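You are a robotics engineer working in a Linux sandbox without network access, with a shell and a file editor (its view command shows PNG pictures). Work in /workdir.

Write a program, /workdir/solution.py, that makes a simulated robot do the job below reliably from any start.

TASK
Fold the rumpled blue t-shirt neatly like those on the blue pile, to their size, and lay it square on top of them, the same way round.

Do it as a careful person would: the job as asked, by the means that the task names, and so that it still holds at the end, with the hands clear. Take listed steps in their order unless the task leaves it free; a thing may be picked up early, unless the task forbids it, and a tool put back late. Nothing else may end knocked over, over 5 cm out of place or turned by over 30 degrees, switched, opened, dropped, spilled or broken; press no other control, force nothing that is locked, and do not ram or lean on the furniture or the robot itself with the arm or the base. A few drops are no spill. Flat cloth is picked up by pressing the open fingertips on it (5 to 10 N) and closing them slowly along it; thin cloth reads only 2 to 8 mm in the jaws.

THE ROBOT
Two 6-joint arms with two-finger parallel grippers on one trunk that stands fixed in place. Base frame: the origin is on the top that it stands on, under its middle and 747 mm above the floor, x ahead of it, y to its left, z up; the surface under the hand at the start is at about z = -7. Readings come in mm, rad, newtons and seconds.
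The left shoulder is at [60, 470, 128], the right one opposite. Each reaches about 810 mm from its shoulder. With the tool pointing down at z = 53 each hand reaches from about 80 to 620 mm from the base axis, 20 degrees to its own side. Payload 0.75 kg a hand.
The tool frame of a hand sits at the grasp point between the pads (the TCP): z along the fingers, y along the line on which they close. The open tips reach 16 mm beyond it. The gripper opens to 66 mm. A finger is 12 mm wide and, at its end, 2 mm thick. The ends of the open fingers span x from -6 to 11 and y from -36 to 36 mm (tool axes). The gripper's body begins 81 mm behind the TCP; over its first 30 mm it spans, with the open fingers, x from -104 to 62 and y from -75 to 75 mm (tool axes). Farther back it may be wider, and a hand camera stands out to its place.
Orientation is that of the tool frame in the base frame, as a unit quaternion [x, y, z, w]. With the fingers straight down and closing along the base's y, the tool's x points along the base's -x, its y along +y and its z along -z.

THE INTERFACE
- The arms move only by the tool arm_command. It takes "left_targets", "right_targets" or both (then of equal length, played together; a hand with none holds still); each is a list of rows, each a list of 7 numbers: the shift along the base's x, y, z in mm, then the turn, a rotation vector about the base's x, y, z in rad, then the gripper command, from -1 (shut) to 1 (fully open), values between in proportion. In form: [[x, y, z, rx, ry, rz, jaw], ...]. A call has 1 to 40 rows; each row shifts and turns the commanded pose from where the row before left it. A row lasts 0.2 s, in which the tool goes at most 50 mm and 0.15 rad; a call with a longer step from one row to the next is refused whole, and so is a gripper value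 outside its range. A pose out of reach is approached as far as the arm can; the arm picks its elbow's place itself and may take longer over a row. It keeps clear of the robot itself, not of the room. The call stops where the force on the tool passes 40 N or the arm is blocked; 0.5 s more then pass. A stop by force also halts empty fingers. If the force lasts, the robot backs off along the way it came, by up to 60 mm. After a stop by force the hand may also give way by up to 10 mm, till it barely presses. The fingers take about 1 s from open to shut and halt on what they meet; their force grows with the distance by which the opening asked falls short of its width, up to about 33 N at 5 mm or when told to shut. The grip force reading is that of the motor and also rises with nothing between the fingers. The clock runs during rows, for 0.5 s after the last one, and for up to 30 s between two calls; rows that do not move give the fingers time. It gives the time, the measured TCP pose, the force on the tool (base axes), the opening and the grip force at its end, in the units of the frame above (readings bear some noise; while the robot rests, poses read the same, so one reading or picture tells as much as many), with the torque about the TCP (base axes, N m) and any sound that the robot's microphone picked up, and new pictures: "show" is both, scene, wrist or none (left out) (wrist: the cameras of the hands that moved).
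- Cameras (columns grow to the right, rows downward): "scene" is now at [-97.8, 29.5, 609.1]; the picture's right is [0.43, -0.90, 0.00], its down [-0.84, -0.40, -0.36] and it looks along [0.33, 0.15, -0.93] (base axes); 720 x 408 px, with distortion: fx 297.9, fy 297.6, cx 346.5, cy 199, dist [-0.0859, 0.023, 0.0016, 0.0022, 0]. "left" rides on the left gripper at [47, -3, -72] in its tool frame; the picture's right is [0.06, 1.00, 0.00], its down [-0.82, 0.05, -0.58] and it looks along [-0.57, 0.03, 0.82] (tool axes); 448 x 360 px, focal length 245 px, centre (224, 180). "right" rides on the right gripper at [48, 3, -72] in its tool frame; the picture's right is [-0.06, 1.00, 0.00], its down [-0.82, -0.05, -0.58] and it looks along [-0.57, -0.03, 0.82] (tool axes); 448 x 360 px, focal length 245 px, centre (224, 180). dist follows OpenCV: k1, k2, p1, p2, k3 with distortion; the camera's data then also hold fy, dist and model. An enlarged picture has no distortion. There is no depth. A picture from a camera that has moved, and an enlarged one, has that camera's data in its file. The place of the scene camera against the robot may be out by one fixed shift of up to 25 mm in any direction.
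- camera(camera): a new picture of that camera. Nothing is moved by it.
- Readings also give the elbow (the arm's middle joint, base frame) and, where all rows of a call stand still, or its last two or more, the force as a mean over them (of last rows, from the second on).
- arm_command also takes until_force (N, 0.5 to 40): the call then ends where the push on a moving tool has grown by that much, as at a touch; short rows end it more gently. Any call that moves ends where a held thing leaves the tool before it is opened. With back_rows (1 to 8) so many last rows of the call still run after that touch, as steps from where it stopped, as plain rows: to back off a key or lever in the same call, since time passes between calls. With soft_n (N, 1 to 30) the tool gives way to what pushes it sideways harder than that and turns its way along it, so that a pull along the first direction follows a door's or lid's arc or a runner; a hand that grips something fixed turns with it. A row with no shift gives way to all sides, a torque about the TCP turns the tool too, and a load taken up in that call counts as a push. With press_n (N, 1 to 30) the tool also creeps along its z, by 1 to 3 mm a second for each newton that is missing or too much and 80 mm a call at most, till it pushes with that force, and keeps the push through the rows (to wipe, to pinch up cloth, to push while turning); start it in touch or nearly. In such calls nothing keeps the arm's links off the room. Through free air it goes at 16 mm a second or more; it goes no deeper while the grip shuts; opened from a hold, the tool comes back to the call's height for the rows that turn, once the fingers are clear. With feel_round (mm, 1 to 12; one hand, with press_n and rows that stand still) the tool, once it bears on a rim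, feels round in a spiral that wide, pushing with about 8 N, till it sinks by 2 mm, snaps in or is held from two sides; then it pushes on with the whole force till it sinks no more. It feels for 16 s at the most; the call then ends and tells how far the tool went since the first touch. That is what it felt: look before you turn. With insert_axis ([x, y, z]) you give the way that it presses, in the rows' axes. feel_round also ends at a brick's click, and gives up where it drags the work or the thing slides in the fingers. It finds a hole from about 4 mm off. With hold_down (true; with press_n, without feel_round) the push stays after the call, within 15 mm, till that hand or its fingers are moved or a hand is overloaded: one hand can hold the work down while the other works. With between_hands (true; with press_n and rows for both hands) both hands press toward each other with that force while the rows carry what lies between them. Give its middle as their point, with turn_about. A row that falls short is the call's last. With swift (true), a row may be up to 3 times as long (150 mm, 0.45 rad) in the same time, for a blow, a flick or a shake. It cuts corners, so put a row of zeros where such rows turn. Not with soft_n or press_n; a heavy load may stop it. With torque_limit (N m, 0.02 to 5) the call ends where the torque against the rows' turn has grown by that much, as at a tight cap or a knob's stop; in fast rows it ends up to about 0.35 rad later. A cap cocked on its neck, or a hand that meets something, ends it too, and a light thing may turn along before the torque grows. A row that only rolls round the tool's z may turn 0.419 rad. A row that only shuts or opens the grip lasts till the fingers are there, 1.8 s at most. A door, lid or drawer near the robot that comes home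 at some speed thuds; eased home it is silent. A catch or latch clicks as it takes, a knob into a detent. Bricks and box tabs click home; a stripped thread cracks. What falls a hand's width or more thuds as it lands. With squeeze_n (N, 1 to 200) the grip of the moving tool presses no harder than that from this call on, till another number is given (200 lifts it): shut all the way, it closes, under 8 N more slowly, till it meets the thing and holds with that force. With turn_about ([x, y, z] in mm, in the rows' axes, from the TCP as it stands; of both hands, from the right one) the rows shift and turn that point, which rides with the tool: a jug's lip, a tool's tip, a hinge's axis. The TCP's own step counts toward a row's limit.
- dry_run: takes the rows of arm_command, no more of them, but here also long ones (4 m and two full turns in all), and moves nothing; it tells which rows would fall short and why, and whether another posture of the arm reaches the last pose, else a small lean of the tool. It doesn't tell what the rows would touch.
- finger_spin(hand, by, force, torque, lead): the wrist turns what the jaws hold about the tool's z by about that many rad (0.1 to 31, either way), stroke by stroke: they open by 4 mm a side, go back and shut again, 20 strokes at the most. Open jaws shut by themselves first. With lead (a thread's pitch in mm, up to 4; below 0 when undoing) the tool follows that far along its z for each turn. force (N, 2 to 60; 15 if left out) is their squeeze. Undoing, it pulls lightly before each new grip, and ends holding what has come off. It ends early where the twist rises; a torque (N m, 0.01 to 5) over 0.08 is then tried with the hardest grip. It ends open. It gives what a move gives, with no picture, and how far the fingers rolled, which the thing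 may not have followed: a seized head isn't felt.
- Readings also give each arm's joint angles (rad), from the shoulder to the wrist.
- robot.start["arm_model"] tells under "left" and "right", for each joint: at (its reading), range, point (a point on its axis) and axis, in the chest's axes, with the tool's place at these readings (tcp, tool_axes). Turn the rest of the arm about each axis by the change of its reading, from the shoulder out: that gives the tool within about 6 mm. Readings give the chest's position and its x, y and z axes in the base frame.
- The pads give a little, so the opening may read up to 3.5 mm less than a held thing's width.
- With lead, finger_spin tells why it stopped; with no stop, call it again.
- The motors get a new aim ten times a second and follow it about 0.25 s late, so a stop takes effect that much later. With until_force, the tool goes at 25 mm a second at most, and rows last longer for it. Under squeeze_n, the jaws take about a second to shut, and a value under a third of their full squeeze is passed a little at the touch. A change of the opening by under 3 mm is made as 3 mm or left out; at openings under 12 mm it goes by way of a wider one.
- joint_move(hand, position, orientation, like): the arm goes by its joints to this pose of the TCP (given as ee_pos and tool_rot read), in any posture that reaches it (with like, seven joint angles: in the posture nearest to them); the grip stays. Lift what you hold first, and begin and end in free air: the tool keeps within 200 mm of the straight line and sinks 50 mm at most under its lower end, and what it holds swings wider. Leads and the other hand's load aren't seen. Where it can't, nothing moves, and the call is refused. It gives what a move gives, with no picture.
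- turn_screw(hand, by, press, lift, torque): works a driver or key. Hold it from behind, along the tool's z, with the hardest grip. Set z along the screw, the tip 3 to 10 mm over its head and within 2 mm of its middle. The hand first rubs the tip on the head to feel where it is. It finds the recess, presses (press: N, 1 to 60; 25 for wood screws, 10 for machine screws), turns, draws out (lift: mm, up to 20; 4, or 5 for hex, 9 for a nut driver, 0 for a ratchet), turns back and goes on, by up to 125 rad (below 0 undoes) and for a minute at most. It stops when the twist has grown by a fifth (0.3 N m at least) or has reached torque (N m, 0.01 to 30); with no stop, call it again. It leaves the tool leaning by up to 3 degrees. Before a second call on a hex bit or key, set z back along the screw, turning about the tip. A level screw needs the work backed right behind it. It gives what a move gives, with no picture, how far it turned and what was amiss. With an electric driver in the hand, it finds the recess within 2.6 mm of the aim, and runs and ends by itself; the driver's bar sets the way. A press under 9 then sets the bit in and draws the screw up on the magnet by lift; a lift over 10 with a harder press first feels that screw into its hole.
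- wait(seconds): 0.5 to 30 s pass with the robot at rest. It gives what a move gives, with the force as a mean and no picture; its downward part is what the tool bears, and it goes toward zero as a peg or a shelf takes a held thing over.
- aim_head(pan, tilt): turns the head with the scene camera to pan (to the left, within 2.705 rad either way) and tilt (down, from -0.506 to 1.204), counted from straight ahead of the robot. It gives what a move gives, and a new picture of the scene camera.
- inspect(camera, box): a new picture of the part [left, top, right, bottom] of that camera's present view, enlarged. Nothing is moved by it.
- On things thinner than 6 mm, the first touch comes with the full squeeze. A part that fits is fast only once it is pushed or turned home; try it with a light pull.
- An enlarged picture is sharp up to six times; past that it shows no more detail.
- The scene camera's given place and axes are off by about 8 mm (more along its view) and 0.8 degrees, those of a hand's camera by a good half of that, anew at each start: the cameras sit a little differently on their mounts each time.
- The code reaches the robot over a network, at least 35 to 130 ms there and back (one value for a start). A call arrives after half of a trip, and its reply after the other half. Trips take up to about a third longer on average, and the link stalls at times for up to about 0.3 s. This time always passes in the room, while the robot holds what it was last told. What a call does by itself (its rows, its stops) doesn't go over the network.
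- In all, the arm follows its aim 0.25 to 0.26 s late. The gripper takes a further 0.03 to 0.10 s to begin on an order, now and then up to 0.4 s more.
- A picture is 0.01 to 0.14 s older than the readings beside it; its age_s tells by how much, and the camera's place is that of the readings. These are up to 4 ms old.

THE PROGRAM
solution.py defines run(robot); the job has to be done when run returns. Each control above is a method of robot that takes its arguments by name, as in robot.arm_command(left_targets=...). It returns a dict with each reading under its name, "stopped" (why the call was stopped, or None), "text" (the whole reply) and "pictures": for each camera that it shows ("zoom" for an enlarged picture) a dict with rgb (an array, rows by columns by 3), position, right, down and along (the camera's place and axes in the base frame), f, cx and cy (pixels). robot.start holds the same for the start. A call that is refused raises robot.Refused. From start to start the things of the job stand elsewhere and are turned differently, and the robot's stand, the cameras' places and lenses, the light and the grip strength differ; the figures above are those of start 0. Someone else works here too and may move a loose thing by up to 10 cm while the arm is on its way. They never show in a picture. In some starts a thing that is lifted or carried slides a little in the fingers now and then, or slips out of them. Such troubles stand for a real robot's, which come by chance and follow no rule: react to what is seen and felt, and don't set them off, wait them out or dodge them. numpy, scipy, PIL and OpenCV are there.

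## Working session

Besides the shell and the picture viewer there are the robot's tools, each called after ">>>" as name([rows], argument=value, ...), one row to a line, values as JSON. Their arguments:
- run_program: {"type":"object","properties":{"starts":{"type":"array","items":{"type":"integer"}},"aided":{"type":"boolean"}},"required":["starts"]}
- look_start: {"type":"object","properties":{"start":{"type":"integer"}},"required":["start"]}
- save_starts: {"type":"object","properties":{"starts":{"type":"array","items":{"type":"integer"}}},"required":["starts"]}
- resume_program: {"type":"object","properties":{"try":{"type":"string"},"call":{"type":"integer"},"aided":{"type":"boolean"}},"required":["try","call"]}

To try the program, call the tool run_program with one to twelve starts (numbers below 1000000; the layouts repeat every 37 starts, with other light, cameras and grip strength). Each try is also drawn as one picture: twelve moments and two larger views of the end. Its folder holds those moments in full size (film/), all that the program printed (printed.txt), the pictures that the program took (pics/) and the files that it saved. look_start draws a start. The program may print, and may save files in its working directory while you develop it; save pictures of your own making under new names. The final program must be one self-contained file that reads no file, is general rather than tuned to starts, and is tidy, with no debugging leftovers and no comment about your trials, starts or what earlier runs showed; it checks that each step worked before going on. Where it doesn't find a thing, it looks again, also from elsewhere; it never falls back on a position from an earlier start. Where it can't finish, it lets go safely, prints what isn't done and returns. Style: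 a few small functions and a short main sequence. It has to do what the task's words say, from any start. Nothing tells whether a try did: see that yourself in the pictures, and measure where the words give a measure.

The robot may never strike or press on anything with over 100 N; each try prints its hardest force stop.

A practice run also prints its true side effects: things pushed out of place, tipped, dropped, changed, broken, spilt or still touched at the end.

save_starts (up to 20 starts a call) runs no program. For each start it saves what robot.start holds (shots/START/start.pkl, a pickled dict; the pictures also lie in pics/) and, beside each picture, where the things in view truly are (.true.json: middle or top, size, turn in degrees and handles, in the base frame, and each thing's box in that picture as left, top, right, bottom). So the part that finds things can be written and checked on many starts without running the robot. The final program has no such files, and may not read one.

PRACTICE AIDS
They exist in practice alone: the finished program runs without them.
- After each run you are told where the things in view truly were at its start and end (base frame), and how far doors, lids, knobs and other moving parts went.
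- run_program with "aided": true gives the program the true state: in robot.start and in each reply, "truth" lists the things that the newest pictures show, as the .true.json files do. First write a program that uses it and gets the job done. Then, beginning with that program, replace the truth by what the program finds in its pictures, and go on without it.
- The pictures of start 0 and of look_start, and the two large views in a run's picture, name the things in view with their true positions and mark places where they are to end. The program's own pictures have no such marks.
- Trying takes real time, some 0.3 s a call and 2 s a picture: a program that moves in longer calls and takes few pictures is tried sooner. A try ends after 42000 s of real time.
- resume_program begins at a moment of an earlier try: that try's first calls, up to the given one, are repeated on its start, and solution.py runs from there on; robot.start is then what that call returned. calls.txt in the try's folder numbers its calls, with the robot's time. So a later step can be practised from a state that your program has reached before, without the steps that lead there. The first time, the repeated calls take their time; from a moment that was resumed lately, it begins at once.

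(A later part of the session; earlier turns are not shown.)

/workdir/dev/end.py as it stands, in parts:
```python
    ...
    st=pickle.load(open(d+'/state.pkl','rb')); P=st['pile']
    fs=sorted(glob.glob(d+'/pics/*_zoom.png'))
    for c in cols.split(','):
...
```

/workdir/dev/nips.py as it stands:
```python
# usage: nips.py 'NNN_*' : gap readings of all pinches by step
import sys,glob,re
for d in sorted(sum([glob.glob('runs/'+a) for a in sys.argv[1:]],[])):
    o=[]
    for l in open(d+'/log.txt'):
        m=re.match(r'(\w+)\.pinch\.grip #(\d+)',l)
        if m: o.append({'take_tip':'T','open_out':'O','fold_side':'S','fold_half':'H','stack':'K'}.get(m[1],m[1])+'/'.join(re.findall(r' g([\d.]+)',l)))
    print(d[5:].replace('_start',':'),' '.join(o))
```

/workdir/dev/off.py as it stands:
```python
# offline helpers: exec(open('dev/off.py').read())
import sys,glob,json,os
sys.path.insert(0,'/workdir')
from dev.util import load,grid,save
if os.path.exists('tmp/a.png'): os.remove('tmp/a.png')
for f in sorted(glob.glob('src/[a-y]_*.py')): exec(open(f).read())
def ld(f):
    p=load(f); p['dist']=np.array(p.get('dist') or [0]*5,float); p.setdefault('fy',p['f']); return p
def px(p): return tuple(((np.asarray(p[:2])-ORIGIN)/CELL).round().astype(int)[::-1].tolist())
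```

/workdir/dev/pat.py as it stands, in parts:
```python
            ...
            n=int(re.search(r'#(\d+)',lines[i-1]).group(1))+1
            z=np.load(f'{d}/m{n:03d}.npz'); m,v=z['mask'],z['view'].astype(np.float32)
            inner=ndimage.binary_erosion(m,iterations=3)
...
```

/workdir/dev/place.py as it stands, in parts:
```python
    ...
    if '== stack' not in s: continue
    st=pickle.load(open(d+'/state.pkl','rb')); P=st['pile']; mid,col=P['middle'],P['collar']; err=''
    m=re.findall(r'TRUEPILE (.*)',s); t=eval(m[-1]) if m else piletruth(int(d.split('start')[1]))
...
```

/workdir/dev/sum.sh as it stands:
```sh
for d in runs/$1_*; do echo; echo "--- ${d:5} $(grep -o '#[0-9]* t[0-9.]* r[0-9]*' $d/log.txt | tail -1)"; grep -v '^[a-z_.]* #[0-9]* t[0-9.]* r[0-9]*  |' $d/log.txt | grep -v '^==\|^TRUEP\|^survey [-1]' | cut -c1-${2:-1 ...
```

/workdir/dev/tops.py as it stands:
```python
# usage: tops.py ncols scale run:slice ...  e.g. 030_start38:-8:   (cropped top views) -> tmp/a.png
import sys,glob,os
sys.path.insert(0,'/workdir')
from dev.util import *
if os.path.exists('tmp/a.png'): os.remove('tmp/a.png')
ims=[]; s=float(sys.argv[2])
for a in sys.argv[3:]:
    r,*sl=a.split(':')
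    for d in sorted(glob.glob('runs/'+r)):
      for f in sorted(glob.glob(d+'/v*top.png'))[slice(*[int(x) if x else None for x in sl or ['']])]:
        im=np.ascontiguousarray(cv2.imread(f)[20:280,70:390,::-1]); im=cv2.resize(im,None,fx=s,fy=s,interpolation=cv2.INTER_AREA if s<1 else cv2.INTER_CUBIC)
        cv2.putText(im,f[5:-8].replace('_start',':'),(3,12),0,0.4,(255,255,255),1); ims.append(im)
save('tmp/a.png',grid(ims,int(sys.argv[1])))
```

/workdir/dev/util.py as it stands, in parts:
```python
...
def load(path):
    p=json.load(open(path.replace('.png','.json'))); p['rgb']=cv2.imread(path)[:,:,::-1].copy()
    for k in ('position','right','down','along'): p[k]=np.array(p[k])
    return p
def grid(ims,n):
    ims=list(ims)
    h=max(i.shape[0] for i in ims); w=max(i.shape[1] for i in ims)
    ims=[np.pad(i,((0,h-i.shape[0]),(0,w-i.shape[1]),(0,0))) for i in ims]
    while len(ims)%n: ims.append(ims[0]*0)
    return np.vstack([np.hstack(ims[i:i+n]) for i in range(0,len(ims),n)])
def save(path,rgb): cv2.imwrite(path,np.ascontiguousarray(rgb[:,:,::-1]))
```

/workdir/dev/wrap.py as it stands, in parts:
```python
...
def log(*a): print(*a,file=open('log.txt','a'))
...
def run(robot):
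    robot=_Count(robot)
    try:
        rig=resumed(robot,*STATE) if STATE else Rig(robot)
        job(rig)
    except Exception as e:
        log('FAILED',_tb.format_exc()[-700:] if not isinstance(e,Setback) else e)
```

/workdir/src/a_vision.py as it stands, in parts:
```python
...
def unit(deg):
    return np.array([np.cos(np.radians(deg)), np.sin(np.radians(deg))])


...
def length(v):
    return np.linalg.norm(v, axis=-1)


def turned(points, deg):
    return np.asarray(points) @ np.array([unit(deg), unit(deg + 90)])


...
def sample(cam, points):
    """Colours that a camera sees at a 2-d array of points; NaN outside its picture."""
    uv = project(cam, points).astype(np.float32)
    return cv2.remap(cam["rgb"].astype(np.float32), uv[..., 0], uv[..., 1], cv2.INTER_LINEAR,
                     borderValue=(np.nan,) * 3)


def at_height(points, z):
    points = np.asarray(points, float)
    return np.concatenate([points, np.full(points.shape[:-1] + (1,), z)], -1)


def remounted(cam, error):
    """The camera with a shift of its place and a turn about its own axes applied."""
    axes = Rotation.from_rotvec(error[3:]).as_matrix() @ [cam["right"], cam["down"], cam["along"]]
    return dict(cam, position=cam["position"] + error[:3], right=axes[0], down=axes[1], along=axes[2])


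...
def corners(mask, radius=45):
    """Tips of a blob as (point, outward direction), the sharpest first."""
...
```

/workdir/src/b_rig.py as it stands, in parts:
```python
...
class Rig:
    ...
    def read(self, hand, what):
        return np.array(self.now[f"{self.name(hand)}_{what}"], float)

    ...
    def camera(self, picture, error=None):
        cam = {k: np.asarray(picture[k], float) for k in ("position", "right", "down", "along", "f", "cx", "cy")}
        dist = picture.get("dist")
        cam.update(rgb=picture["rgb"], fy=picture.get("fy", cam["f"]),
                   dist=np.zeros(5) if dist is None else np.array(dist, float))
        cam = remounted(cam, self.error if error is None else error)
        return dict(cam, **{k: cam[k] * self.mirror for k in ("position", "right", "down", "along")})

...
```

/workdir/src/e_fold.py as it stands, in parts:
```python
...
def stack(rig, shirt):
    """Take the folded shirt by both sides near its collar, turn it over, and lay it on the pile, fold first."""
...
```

```bash
cd /workdir; sed -i 's/-\*89,20\\\],\\\[-\*95,386/-*91,20\\],\\[-*106,382/; s/-\*95,386/-*106,382/' dev/sum.sh; bash dev/sum.sh 046; python3 dev/nips.py '046_*'; python3 dev/end.py 240 -1 '046_*'
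```

```text
--- 046_start39 #123 t253.6 r1854
0.96 a127 4.2 up 69616; [[162,22],[-195,311]] -> (F1,[R]);0.96 a185 4.9 down 88544; [[-114,7],[-69,381]] -> (TURN,[L,R]);0.97 a177 4.0 up 84848; [[-73,13],[-78,391]] -> (TURN,[L,R]);0.97 a179 4.3 down 80992;F -1.0  307 432;F -1.0  263 413;F 1.0  174 420;F 1.5  174 425;SIGHT l [-24 20];SIGHT r [-38 14];F 1.5  189 213;OFFSET [ -1 -19];
--- 046_start40 #120 t255.1 r1947
0.95 a132 4.1 up 69416; [[147,20],[-174,299]] -> (F1,[R]);0.95 a188 6.1 down 88368; [[-117,7],[-75,379]] -> (TURN,[L,R]);0.96 a182 4.9 up 82124; [[-71,15],[-70,389]] -> (TURN,[L,R]);0.96 a183 5.1 down 78200;F 1.0  287 428;F 1.0  233 380;F 1.0  172 409;F 2.5  175 417;SIGHT l [-10 2];SIGHT r [-14 0];F 2.5  182 217;OFFSET [ 2 -29];
--- 046_start41 #192 t371.1 r2589
take_tip.pinch.grip #16 t25.2 r42 stopped in row 1 Lhand): the force on the tool passed its limit at 55 N (th |r [95,-275,-2] h146 t3 F[1,2,0] g3;SHORT 19 5 ["the arm would meet the robot's body; short by 0.0"];0.87 a162 7.5 down 29308; [[134,-10],[-18,453]] -> None;0.96 a139 5.0 up 67856; [[116,17],[-203,383]] -> (F1,[R]);0.78 a158 15.4 down 46528; [[81,1],[-63,351]] -> None;0.89 a281 9.9 down 53944; [[-224,271],[243,184]] -> None;0.91 a239 8.6 down 38684; [[-184,71],[194,293]] -> None;0.93 a243 6.3 down 37884; [[-278,35],[152,258]] -> None;SETBACK the shirt does not lie open;
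--- 046_start42 #137 t237.5 r1826
0.88 a82 6.2 up 16272; [[174,353],[-272,266]] -> None;SETBACK the fingers did not catch the cloth;0.95 a252 4.3 down 40052; [[-180,118],[260,302]] -> None;0.96 a183 3.5 down 58604; [[-12,-31],[-21,435]] -> (TURN,[L,R]);SETBACK the fingers did not catch the cloth;
--- 046_start43 #98 t178.0 r1244
0.96 a130 4.4 up 71580; [[158,30],[-231,325]] -> (F1,[R]);0.97 a187 4.2 down 99532; [[-128,19],[-101,394]] -> (TURN,[L,R]);pinch.press.settle #64 t124.5 r748 stopped in row 3 Rhand): the arm was blocked (arm near the robot's body); |r [153,-352,21] h97 t6 F[2,1,-8] ;SETBACK the fingers did not catch the cloth;SETBACK the fingers did not catch the cloth;
--- 046_start45 #124 t261.1 r1979
0.97 a137 3.7 up 69264; [[145,23],[-163,292]] -> (F1,[R]);0.95 a195 5.6 down 89292; [[-119,10],[-67,386]] -> (TURN,[L,R]);0.96 a187 6.3 up 80680; [[-76,13],[-69,395]] -> (TURN,[L,R]);0.95 a187 6.6 down 79140;F 6.0  295 430;F 6.0  268 358;F 9.0  168 425;F 8.5  166 423;SIGHT l [-12 -8];SIGHT r [-24 6];F 8.5  183 209;OFFSET None;
--- 046_start60 #149 t308.4 r2186
0.91 a243 5.0 down 28324; [[-144,51],[222,282]] -> None;0.98 a132 3.1 up 72912; [[154,38],[-243,325]] -> (F1,[R]);0.99 a194 3.6 down 95852; [[-129,12],[-74,390]] -> (TURN,[L,R]);0.98 a187 4.0 up 89092; [[-90,17],[-81,396]] -> (TURN,[L,R]);0.97 a186 4.6 down 87192;F 4.5  309 437;F 4.5  270 425;F 7.5  181 428;F 7.0  179 427;SIGHT l [-24 8];SIGHT r [-8 20];F 7.0  194 211;OFFSET None;
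046:39 T3.0 T3.3 O3.9 O3.9/3.9 O3.1/4.0 S2.3/2.5 H4.0/3.1 K8.3/7.8
046:40 T4.3 T3.1 O3.6 O4.1/4.3 O3.4/3.8 S2.2/2.9 H4.0/2.5 K7.0/7.9
046:41 T34.1 T2.0 T0.9 T2.4 T3.3 O4.6 T2.2 T5.5 T3.5 T0.0 T0.0 T6.6 T1.8 T3.3 T3.1 T0.0 T1.3
046:42 T3.4 T4.1 T2.2 T0.0 T0.0 T0.0 T0.0 T2.6 T2.4 T2.9 O2.9/0.0 O0.0 O0.0 O0.0
046:43 T0.0 T1.6 T3.0 O3.0 O4.4/0.0 O0.0 O0.0 O0.0 T0.0 T0.0 T0.0 T0.0
046:45 T6.0 T3.2 O3.6 O4.4/3.6 O4.0/5.6 S2.4/2.4 H3.2/4.0 K8.0/8.4
046:60 T3.4 T3.1 T3.1 T2.5 O3.1 O3.7/4.0 O4.0/3.7 S2.2/2.2 H3.7/6.8 K7.4/9.6
```

View /workdir/tmp/a.png

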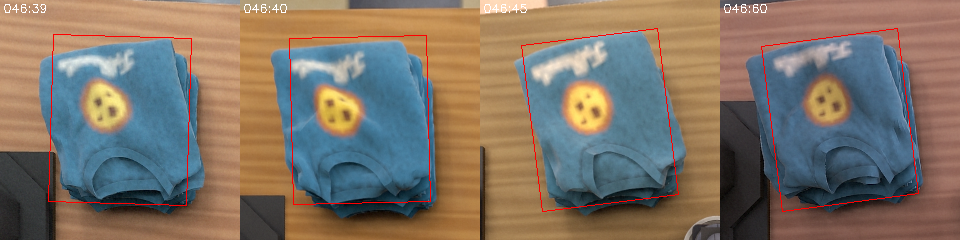

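```bash
cd /workdir; mkdir -p dev/v10; cp src/* dev/v10/; cat > dev/lg.sh <<'E'
# usage: lg.sh run from to [T]
awk -v a=$2 -v b=$3 'match($0,/#[0-9]+ /){n=substr($0,RSTART+1,RLENGTH-2)+0} n>=a&&n<=b' runs/$1/log.txt | sed 's/ t[0-9.]* r[0-9]* / /; s/^[a-z_]*\.\([a-z_]*\.\)/\1/; s/  */ /g' | if [ -z "$4" ]; then sed 's/ T\[.*//'; else cat; fi | cut -c1-230
E
bash dev/lg.sh 046_start43 62 80; bash dev/lg.sh 046_start43 84 92; echo; grep -n 'g0.0' runs/046_start42/log.txt | grep -o '#[0-9]*' | tr '\n' ' '; bash dev/lg.sh 046_start42 49 60;  bash dev/lg.sh 046_start42 121 129; bash dev/lg.sh 046_start41 14 20
```

```text
pinch.grip #62 |r [157,-350,5] h97 t13 F[0,0,5] g0.0
pinch.shift #63 |r [156,-355,34] h97 t14 F[0,2,-8] g14.0
press.settle #64 stopped in row 3 (right hand): the arm was blocked (arm near the robot's body); |r [153,-352,21] h97 t6 F[2,1,-8] g55.7
press.grip #65 |r [156,-348,21] h98 t5 F[1,0,4] g55.7
pinch.grip #66 |r [156,-348,21] h98 t5 F[0,0,6] g0.0
pinch.shift #67 |r [153,-354,50] h97 t6 F[0,2,-6] g14.0
press.settle #68 |r [156,-350,20] h97 t8 F[0,-1,5] g66.0
press.grip #69 |r [157,-350,13] h97 t8 F[1,-1,5] g66.0
pinch.grip #70 |r [157,-350,13] h97 t8 F[-1,0,6] g0.0
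pinch.shift #71 |r [155,-355,41] h97 t9 F[0,2,-7] g14.0
SETBACK the fingers did not catch the cloth
release.grip #72 |r [155,-356,42] h97 t9 F[0,0,-6] g26.0
release.move #73 |r [155,-345,134] h97 t0 F[0,2,-4] g26.0
park.move #74 |r [297,-477,245] h46 t1 F[-5,0,-5] g26.0
trail.move #75 |l [172,-106,501] h-72 t82 F[1,0,-4] g4.1
trail.grip #76 |l [171,-106,503] h-72 t82 F[1,0,-4] g4.1
trail.move #77 |l [325,-8,364] h-72 t44 F[-2,2,-1] g4.1
press.move #79 |r [284,-64,52] h121 t3 F[1,0,4] g40.0
press.settle #80 |r [277,-61,15] h122 t3 F[2,1,4] g40.0
pinch.shift #84 |r [274,-67,0] h122 t2 F[1,0,-6] g14.0
press.settle #85 |r [282,-59,15] h122 t16 F[4,10,-2] g48.1
press.grip #86 |r [283,-56,12] h122 t18 F[1,1,2] g48.1
pinch.grip #87 |r [283,-57,11] h122 t18 F[2,3,2] g0.0
pinch.shift #88 |r [279,-61,30] h122 t16 F[0,0,-7] g14.0
press.settle #89 |r [303,-45,30] h122 t4 F[-5,-10,0] g48.1
press.grip #90 |r [304,-43,17] h122 t4 F[0,2,3] g48.1
press.grip #91 |r [304,-43,0] h122 t4 F[1,2,3] g48.1
press.grip #92 |r [305,-43,-6] h122 t4 F[0,1,18] g48.8

#57 #61 #68 #72 #122 #126 #132 #136 trail.move #49 |l [177,-98,530] h-70 t84 F[0,12,-11] g1.9
trail.grip #50 |l [177,-99,531] h-69 t84 F[-1,13,-11] g1.9
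trail.move #51 |l [305,22,346] h-72 t33 F[-7,8,-8] g1.9
press.move #53 |r [335,18,41] h110 t3 F[2,3,5] g39.6
press.settle #54 |r [338,21,0] h110 t3 F[-8,-15,1] g39.6
press.grip #55 |r [340,25,-10] h110 t3 F[2,3,7] g39.8
press.grip #56 |r [340,25,-10] h110 t3 F[1,4,11] g40.3
pinch.grip #57 |r [336,25,-10] h110 t2 F[0,4,12] g0.0
pinch.shift #58 |r [335,18,-2] h110 t2 F[-3,-5,-5] g13.9
press.settle #59 |r [344,25,3] h110 t16 F[7,16,-2] g48.0
press.grip #60 |r [344,25,-1] h110 t17 F[6,10,6] g48.2
press.grip #121 |l [294,144,-2] h-82 t15 F[-5,7,12] g40.1 |r [302,-210,-9] h93 t0 F[0,2,9] g39.6
pinch.grip #122 |l [294,143,-2] h-82 t15 F[-1,2,5] g2.9 |r [302,-211,-9] h93 t0 F[0,0,2] g0.0
pinch.shift #123 |r [296,-218,13] h93 t3 F[0,-1,-6] g13.9
press.settle #124 |r [305,-208,6] h93 t7 F[7,8,-3] g48.0
press.grip #125 |r [307,-205,1] h93 t9 F[2,2,5] g48.0
pinch.grip #126 |r [308,-205,0] h93 t9 F[2,2,4] g0.0
pinch.shift #127 |r [302,-210,21] h93 t7 F[-1,0,-7] g13.9
press.settle #128 |r [302,-207,18] h93 t6 F[-8,-7,0] g55.7
press.grip #129 |r [306,-204,5] h93 t6 F[1,1,5] g55.7
press.settle #14 |r [95,-274,6] h146 t3 F[0,0,6] g40.0
press.grip #15 |r [96,-274,-2] h146 t3 F[-1,-1,20] g40.5
pinch.grip #16 stopped in row 1 (left hand): the force on the tool passed its limit at 55 N (th |r [95,-275,-2] h146 t3 F[1,2,0] g34.1
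pinch.shift #17 |r [94,-279,29] h146 t2 F[0,1,-9] g14.3
press.settle #18 |r [97,-272,12] h145 t15 F[1,8,-2] g48.4
press.grip #19 |r [97,-270,11] h146 t16 F[0,6,2] g48.4
SHORT 19 5 ["the arm would meet the robot's body; short by 0.0"]
pinch.grip #20 |r [97,-270,11] h146 t16 F[1,4,0] g2.0
```

```bash
cd /workdir; python3 dev/tops.py 5 0.75 046_start43:3:5 046_start42:0:12
```

```text
(no output)
```

View /workdir/tmp/a.png

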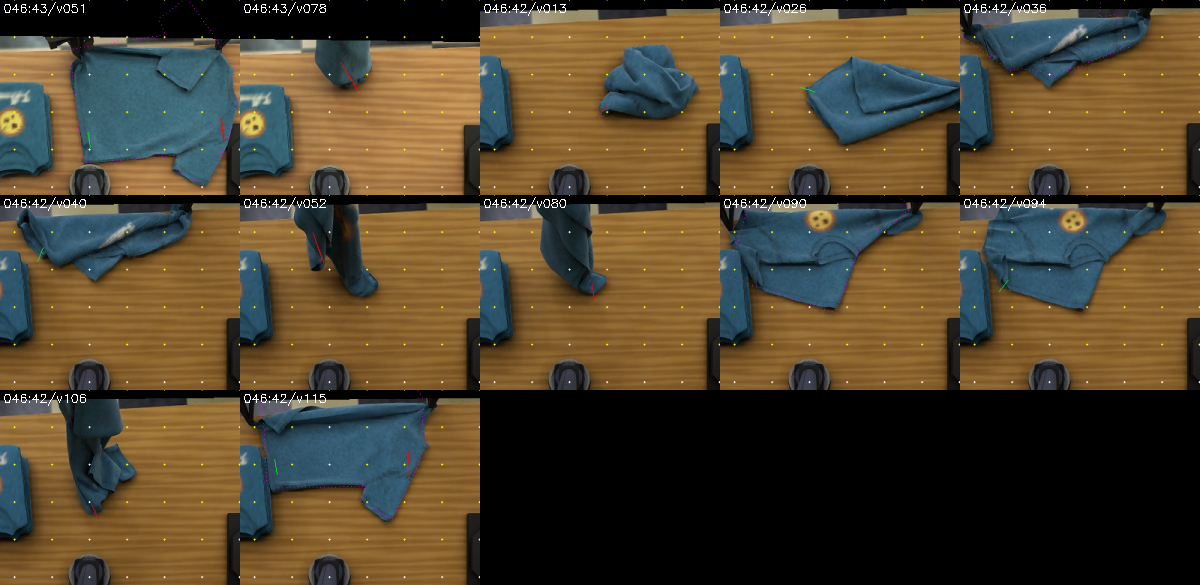

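```bash
cd /workdir; cat > /tmp/s.py <<'E'
import glob,re,numpy as np
rows=[]
for d in sorted(glob.glob('runs/04[56]_*')):
    last={}
    for l in open(d+'/log.txt'):
        k=l.split(' ')[0]
        for h,z,t,fz,g in re.findall(r'\|([lr]) \[-?\d+,-?\d+,(-?\d+)\] h-?\d+ t(\d+) F\[-?\d+,-?\d+,(-?\d+)\] g([\d.]+)',l):
            if k.endswith('press.settle'): last[h]=[(int(z),int(fz))]
            elif k.endswith('press.grip'): last[h].append((int(z),int(fz)))
            elif k.endswith('pinch.grip'): rows.append((d[5:].replace('_start',':'),k[:6],h,last[h],int(fz),float(g)))
for lo,hi in((-9,5),(6,8),(9,11),(12,14),(15,18),(19,50)):
    r=[x for x in rows if lo<=x[3][-1][1]<=hi]; print(lo,hi,len(r),'miss',sum(x[5]==0 for x in r))
for x in rows:
    if x[5]==0 and x[3][-1][1]>6: print(*x)
E
python3 /tmp/s.py; python3 dev/tops.py 6 0.65 046_start41:0:18 045_start46:4:7; grep -h -i -o 'press[^.]*\.' runs/046_start43/printed.txt | head -3
```

```text
-9 5 12 miss 11
6 8 3 miss 2
9 11 96 miss 7
12 14 76 miss 4
15 18 24 miss 3
19 50 7 miss 1
045:43 take_t r [(6, 4), (-6, 13), (-6, 11)] 8 0.0
045:43 take_t r [(-4, 2), (-4, 14)] 9 0.0
045:43 take_t r [(-4, 1), (-4, 14)] 4 0.0
045:43 fold_s r [(6, 5), (-5, 8), (-6, 12)] 10 0.0
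045:43 fold_s r [(-1, -3), (-3, 23)] 14 0.0
045:43 fold_s r [(-2, -4), (-3, 18)] 4 0.0
046:41 take_t l [(11, 4), (1, 12), (1, 11)] 13 0.0
046:41 take_t l [(8, 4), (3, 11)] 11 0.0
046:42 take_t r [(0, 1), (-10, 7), (-10, 11)] 12 0.0
046:42 take_t r [(30, 0), (18, 4), (2, 5), (-8, 15), (-8, 11)] 8 0.0
046:42 open_o r [(4, 5), (-9, 21), (-9, 9)] 2 0.0
046:42 open_o r [(18, 0), (5, 5), (-6, 18), (-6, 11)] 3 0.0
046:43 take_t r [(5, 4), (-6, 17), (-6, 12)] 6 0.0
046:43 take_t r [(15, 4), (-2, 4), (-7, 18)] 12 0.0
046:43 take_t r [(30, 0), (17, 3), (0, 3), (-6, 18)] 14 0.0
```

View /workdir/tmp/a.png

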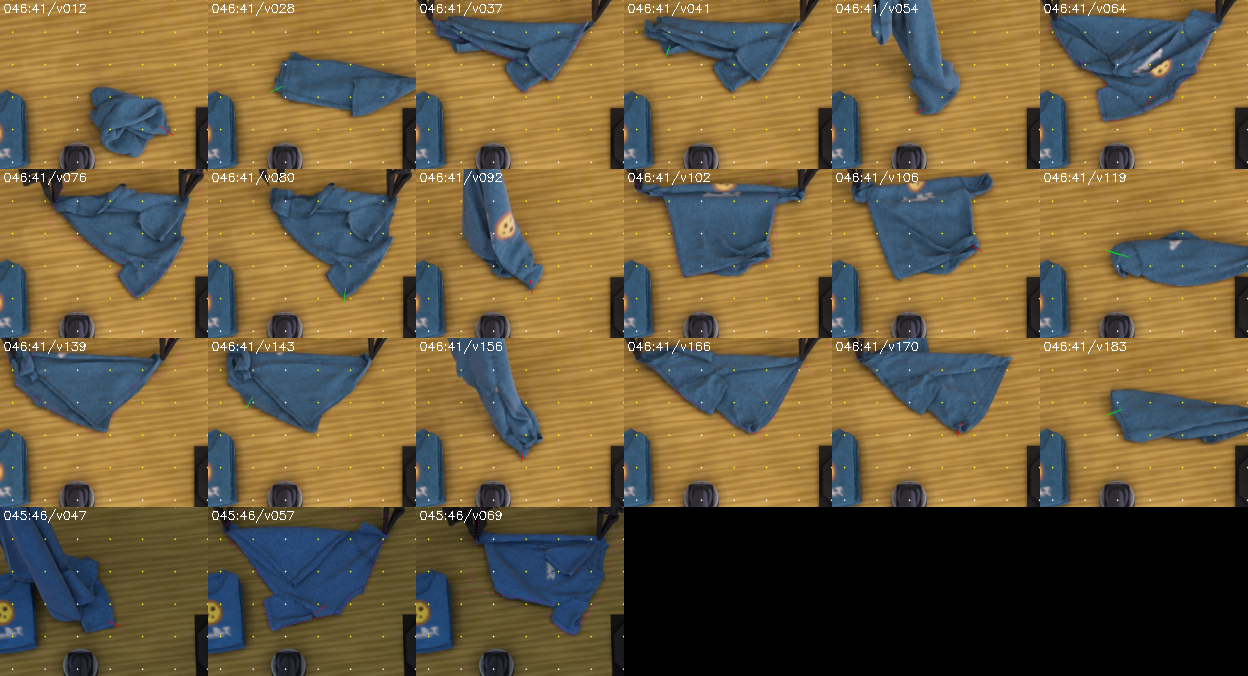

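```bash
cd /workdir; cat > dev/tipclass.py <<'E'
exec(open('dev/off.py').read())
import re
ims=[]
for d in sorted(glob.glob('runs/03[3-9]_*')+glob.glob('runs/04[5-9]_*')):
    ls=open(d+'/log.txt').read().split('\n')
    for i,l in enumerate(ls):
        if l.startswith('HOLD') and l.endswith('None'):
            p=[x for x in ls[:i] if ' T[' in x][-1]; n=int(re.search(r'#(\d+)',p)[1])+1; T=np.array(eval(p.split(' T')[-1]))
            try: z=np.load(f'{d}/m{n:03d}.npz')
            except: continue
            m=z['mask']; tips=sorted(corners(m,35),key=lambda c:-c[0]@unit(170)); t=tips[0][0]
            ds=sorted(length(q-t) for q,_ in corners(m,30) if length(q-t)>30)
            hem=length(T[:2,:2]-t).min()
            im=np.ascontiguousarray(z['view']); 
            for q,_ in corners(m,30): cv2.circle(im,px(q),3,(255,255,0),-1)
            cv2.circle(im,px(t),5,(255,0,0) if ds[0]<112 else (0,255,0),-1)
            im=np.ascontiguousarray(cv2.resize(im[::-1,::-1][110:330,190:480],None,fx=.55,fy=.55,interpolation=cv2.INTER_AREA))
            cv2.putText(im,f'{d[6:8]}:{d[-2:]} h{hem:.0f} d{ds[0]:.0f}',(2,116),0,.38,(255,255,255),1); ims.append(im)
print(len(ims)); save('tmp/a.png',grid(ims,9))
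E
python3 dev/tipclass.py; cp tmp/a.png tmp/b.png; python3 - <<'E'
import glob,cv2,numpy as np
ims=[np.hstack([cv2.imread(f) for f in sorted(glob.glob(f'/workdir/runs/046_start{s}/v*_wp.png'))]) for s in (39,40,60)]
cv2.imwrite('/workdir/tmp/a.png',np.vstack(ims))
E
for s in 39 40 45 60; do echo $s; sed -n '/== stack/,$p' runs/046_start$s/log.txt | grep '^stack.\(move\|settle\|pinch.grip\)\|TRUEP' | sed -n '1p;4,8p' | sed 's/^[^|]*|//; s/ T\[.*//; s/ F\[[-0-9,]*\]//g'; done
```

```text
64
39
l [297,-88,-1] h-89 t23 g8.3 |r [175,-83,-1] h-82 t8 g7.8 
l [304,295,249] h177 t31 g7.4 |r [294,154,247] h-178 t51 g6.9 
l [302,304,206] h178 t26 g7.4 |r [296,162,202] h179 t46 g7.0 
l [171,310,114] h-180 t30 g7.5 |r [175,161,107] h178 t45 g7.0 
l [135,306,71] h179 t28 g7.7 |r [134,160,81] h179 t45 g6.9 
TRUEPILE {'centre': [184.0, 233.0, 45.0], 'yaw': 87.0}
40
l [325,-99,4] h-88 t24 g7.0 |r [203,-94,2] h-86 t8 g7.9 
l [358,283,258] h-180 t49 g6.7 |r [355,143,252] h-176 t57 g7.4 
l [365,290,205] h-179 t33 g6.8 |r [361,150,210] h-179 t51 g7.4 
l [219,289,129] h-178 t30 g7.2 |r [230,143,116] h-179 t45 g7.7 
l [186,287,78] h-179 t30 g7.4 |r [193,141,79] h-178 t45 g7.6 
TRUEPILE {'centre': [239.0, 218.0, 51.0], 'yaw': 91.0}
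45
l [333,-137,3] h-83 t30 g8.0 |r [212,-148,-2] h-82 t8 g8.4 
l [285,243,244] h-173 t47 g5.2 |r [296,100,244] h-172 t45 g7.6 
l [283,250,198] h-173 t41 g5.6 |r [299,108,201] h-172 t45 g7.6 
l [153,235,116] h-173 t41 g5.6 |r [175,90,103] h-174 t44 g8.0 
l [119,227,76] h-174 t42 g5.6 |r [138,83,75] h-173 t45 g8.0 
TRUEPILE {'centre': [176.0, 163.0, 45.0], 'yaw': 96.0}
60
l [287,-90,-6] h-84 t24 g7.4 |r [161,-96,-1] h-80 t9 g9.6 
l [222,314,248] h-173 t41 g5.6 |r [238,161,245] h-171 t50 g5.0 
l [218,318,201] h-173 t35 g5.6 |r [236,165,198] h-172 t45 g5.0 
l [91,299,114] h-173 t46 g5.6 |r [112,144,100] h-172 t44 g5.0 
l [55,291,72] h-173 t49 g7.4 |r [73,143,87] h-173 t43 g5.0 
TRUEPILE {'centre': [114.0, 224.0, 46.0], 'yaw': 96.0}
```

View /workdir/tmp/b.png

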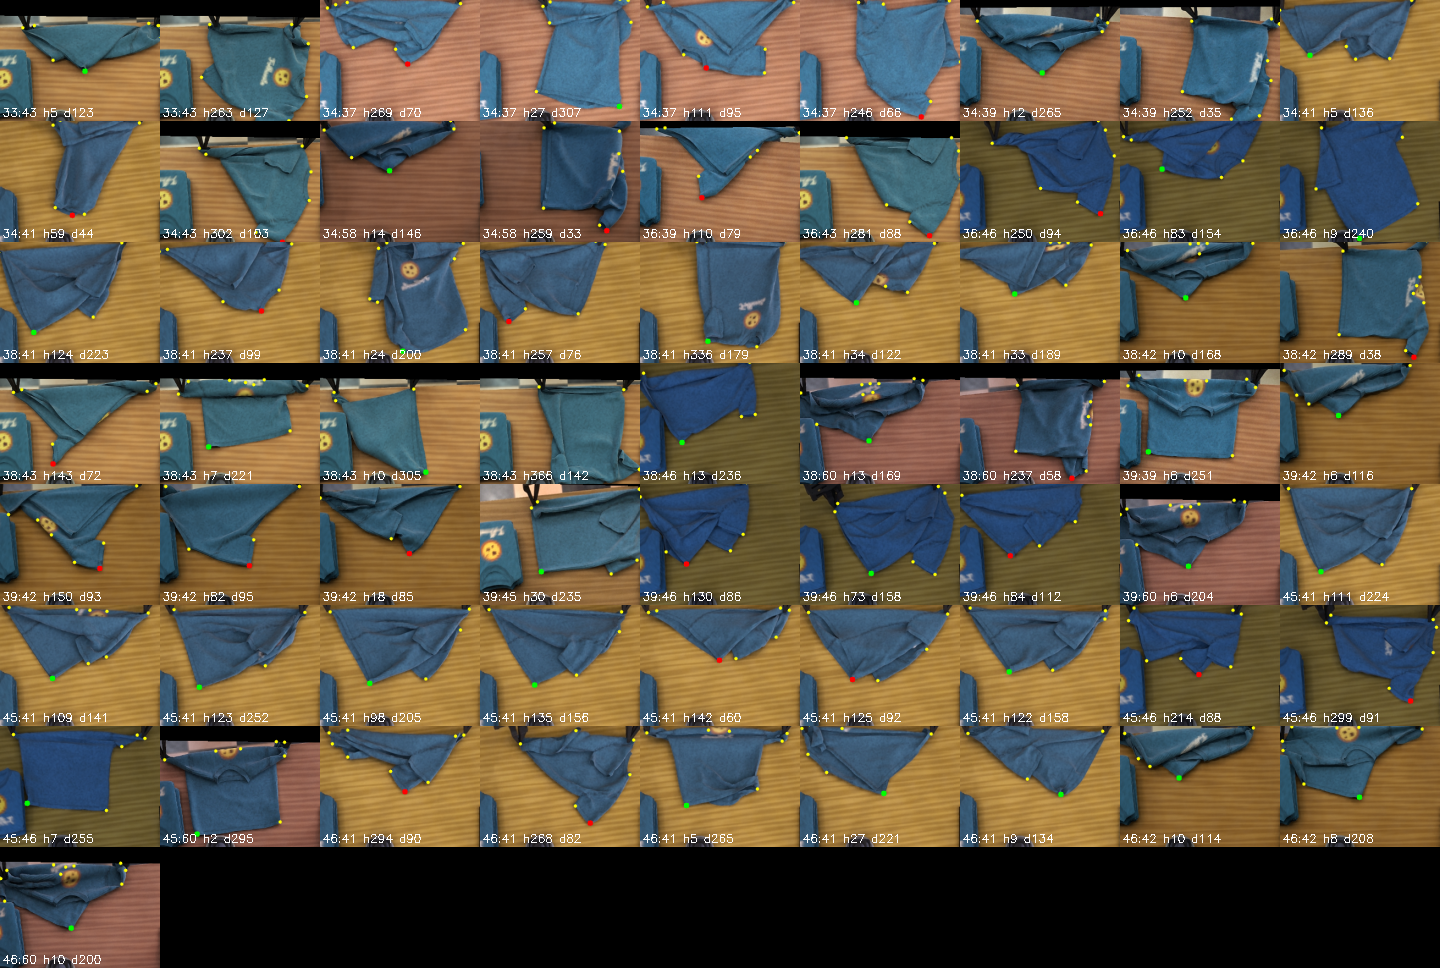

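View /workdir/tmp/a.png

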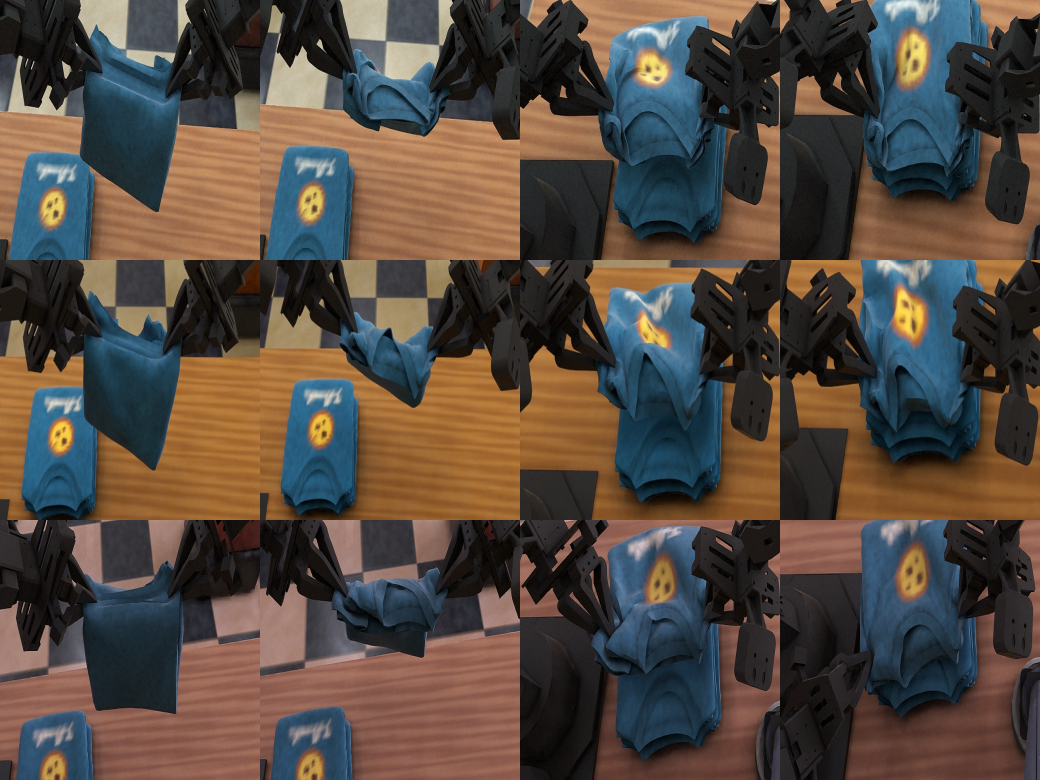

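```bash
cd /workdir; cat > dev/res.py <<'E'
# usage: res.py px run... -> packet (top view) and result on the pile
exec(open('dev/off.py').read())
import pickle
a,b=[],[]; n=int(sys.argv[1])
for d in sorted(sum([glob.glob('runs/'+x) for x in sys.argv[2:]],[])):
    s=open(d+'/log.txt').read()
    if 'stack.park' not in s: continue
    st=pickle.load(open(d+'/state.pkl','rb')); P=st['pile']
    cam=remounted(ld(sorted(glob.glob(d+'/pics/*_zoom.png'))[-1]),st['error']); cam.update({k:cam[k]*st['mirror'] for k in("position","right","down","along")})
    h=150; t=np.linspace(-h,h,n); g=P['middle']+turned(np.stack(np.meshgrid(t,t,indexing='ij'),-1),P['collar'])
    im=np.ascontiguousarray((255*(np.nan_to_num(sample(cam,at_height(g,P['top']+16)))/255)**.8).astype(np.uint8))
    cv2.rectangle(im,*[tuple(int((h+q*v)*n/2/h) for v in(94.5,114.5)) for q in(-1,1)],(255,0,0),1)
    cv2.putText(im,d[5:].replace('_start',':'),(3,12),0,0.4,(255,255,255),1); b.append(im)
    fs=[f for f in sorted(glob.glob(d+'/m*.npz'))]
    if fs:
        z=np.load(fs[-1]); c=np.argwhere(z['mask']).mean(0).astype(int)
        a.append(cv2.resize(z['view'][c[0]-75:c[0]+75,c[1]-75:c[1]+75][::-1,::-1],(n,n),interpolation=cv2.INTER_CUBIC))
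k=min(len(b),1500//n)
save('tmp/a.png',grid(b+(a if '-p' in sys.argv else []),k))
E
python3 dev/res.py 320 '046_*' -p
```

```text
(no output)
```

View /workdir/tmp/a.png

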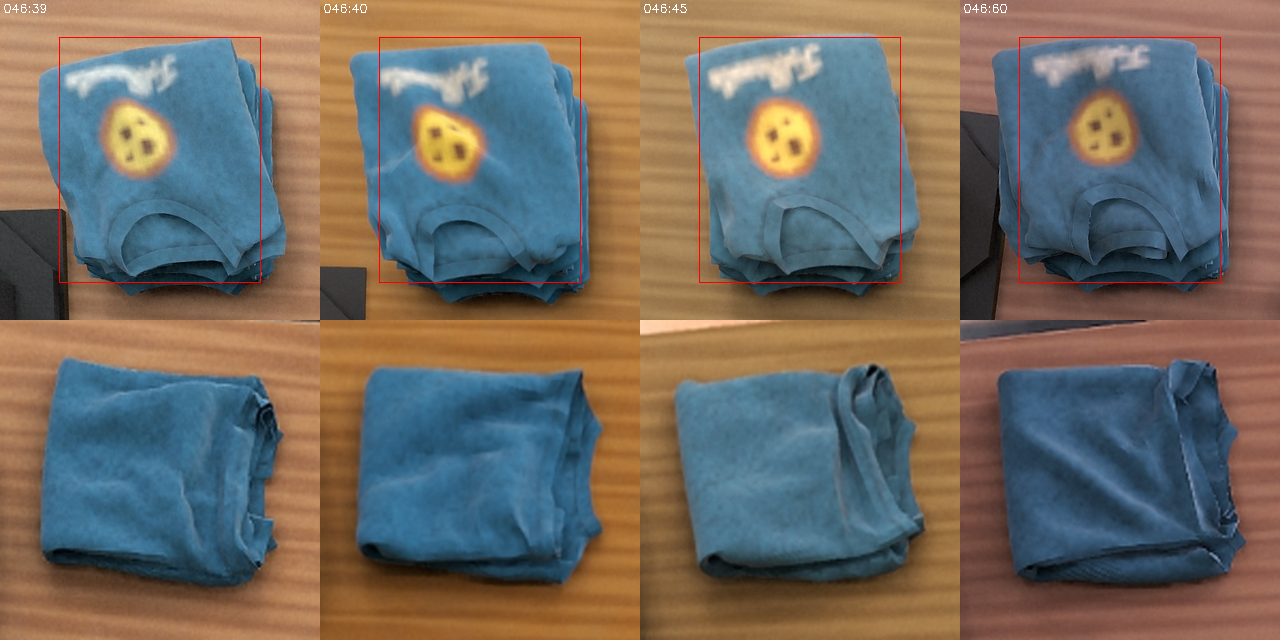

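```bash
cd /workdir; python3 - <<'E'
import glob,json,cv2,numpy as np
rows={}
for f in sorted(glob.glob('shots/*/pics/*.true.json')):
    n=int(f.split('/')[1]); j=json.load(open(f)); j=j if isinstance(j,list) else j.get('things',j)
    for t in j:
        k='heap' if 'own_corners' in t else 'pile' if 'folded blue' in t['name'] else t['name']
        rows.setdefault(n%37,{}).setdefault(k,(np.round(t.get('centre',t.get('top'))).astype(int).tolist(),round(t.get('yaw',0))))
for n in sorted(rows):
    r=rows[n]; print(n,r.get('heap',[0])[0],r.get('pile'),[(k,v[0]) for k,v in r.items() if k not in('heap','pile')] or '')
ims=[]
for n in (15,24,18,19):
    fs=[f for k in (n,n+37) for f in glob.glob(f'shots/{k}/pics/*scene.png')]
    if fs: im=cv2.resize(cv2.imread(fs[0]),(540,306)); cv2.putText(im,str(n),(5,20),0,.7,(255,255,255),2); ims.append(im)
cv2.imwrite('tmp/a.png',np.vstack([np.hstack(ims[:2]),np.hstack(ims[2:])]))
E
```

```text
0 [189, 171, 18] ([135, -229, 45], -93) 
1 [290, -128, 23] ([255, 279, 49], 90) 
2 [200, -207, 25] ([184, 232, 51], 87) 
3 [228, -202, 26] ([240, 218, 52], 91) 
4 [179, 192, 20] ([138, -195, 46], -94) 
5 [262, -199, 17] ([203, 244, 43], 94) 
6 [147, -170, 22] ([137, 192, 48], 92) 
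7 [182, 146, 21] ([121, -224, 47], -96) 
8 [295, -241, 19] ([176, 163, 45], 96) 
9 [225, 192, 24] ([160, -225, 50], -94) 
10 [165, -198, 18] ([198, 261, 45], 90) 
11 [253, -268, 20] ([204, 158, 47], 92) 
12 [153, -241, 23] ([155, 195, 50], 84) 
13 [238, -104, 19] ([172, 247, 45], 93) 
14 [255, -147, 24] ([257, 242, 50], 84) 
15 [161, 225, 24] ([179, -178, 50], -83) 
16 [224, -90, 20] ([175, 239, 47], 91) 
17 [283, -221, 21] ([209, 201, 48], 95) 
18 [36, -176, 25] None 
19 [58, -216, 17] ([49, 183, 44], 93) 
20 [240, -166, 17] ([168, 249, 44], 91) 
21 [279, -72, 17] ([237, 298, 43], 93) 
22 [235, -209, 21] ([202, 172, 47], 90) 
23 [126, -220, 20] ([114, 224, 46], 96) 
24 [70, -185, 16] ([77, 239, 43], 92) 
25 [224, -83, 16] ([268, 308, 42], 89) 
26 [246, -270, 24] ([188, 191, 51], 91) 
27 [101, 208, 25] ([124, -239, 51], -91) 
28 [199, -179, 22] ([199, 168, 48], 93) 
29 [206, -161, 18] ([241, 240, 45], 90) 
30 [211, -172, 23] ([188, 239, 50], 89) 
31 [147, -218, 17] ([229, 207, 44], 84) 
32 [201, -236, 18] ([122, 195, 44], 95) 
33 [286, -161, 18] ([216, 239, 44], 94) 
34 [179, -214, 24] ([233, 211, 50], 85) 
35 [107, -203, 24] None 
36 [262, -180, 19] ([210, 226, 45], 89) 
```

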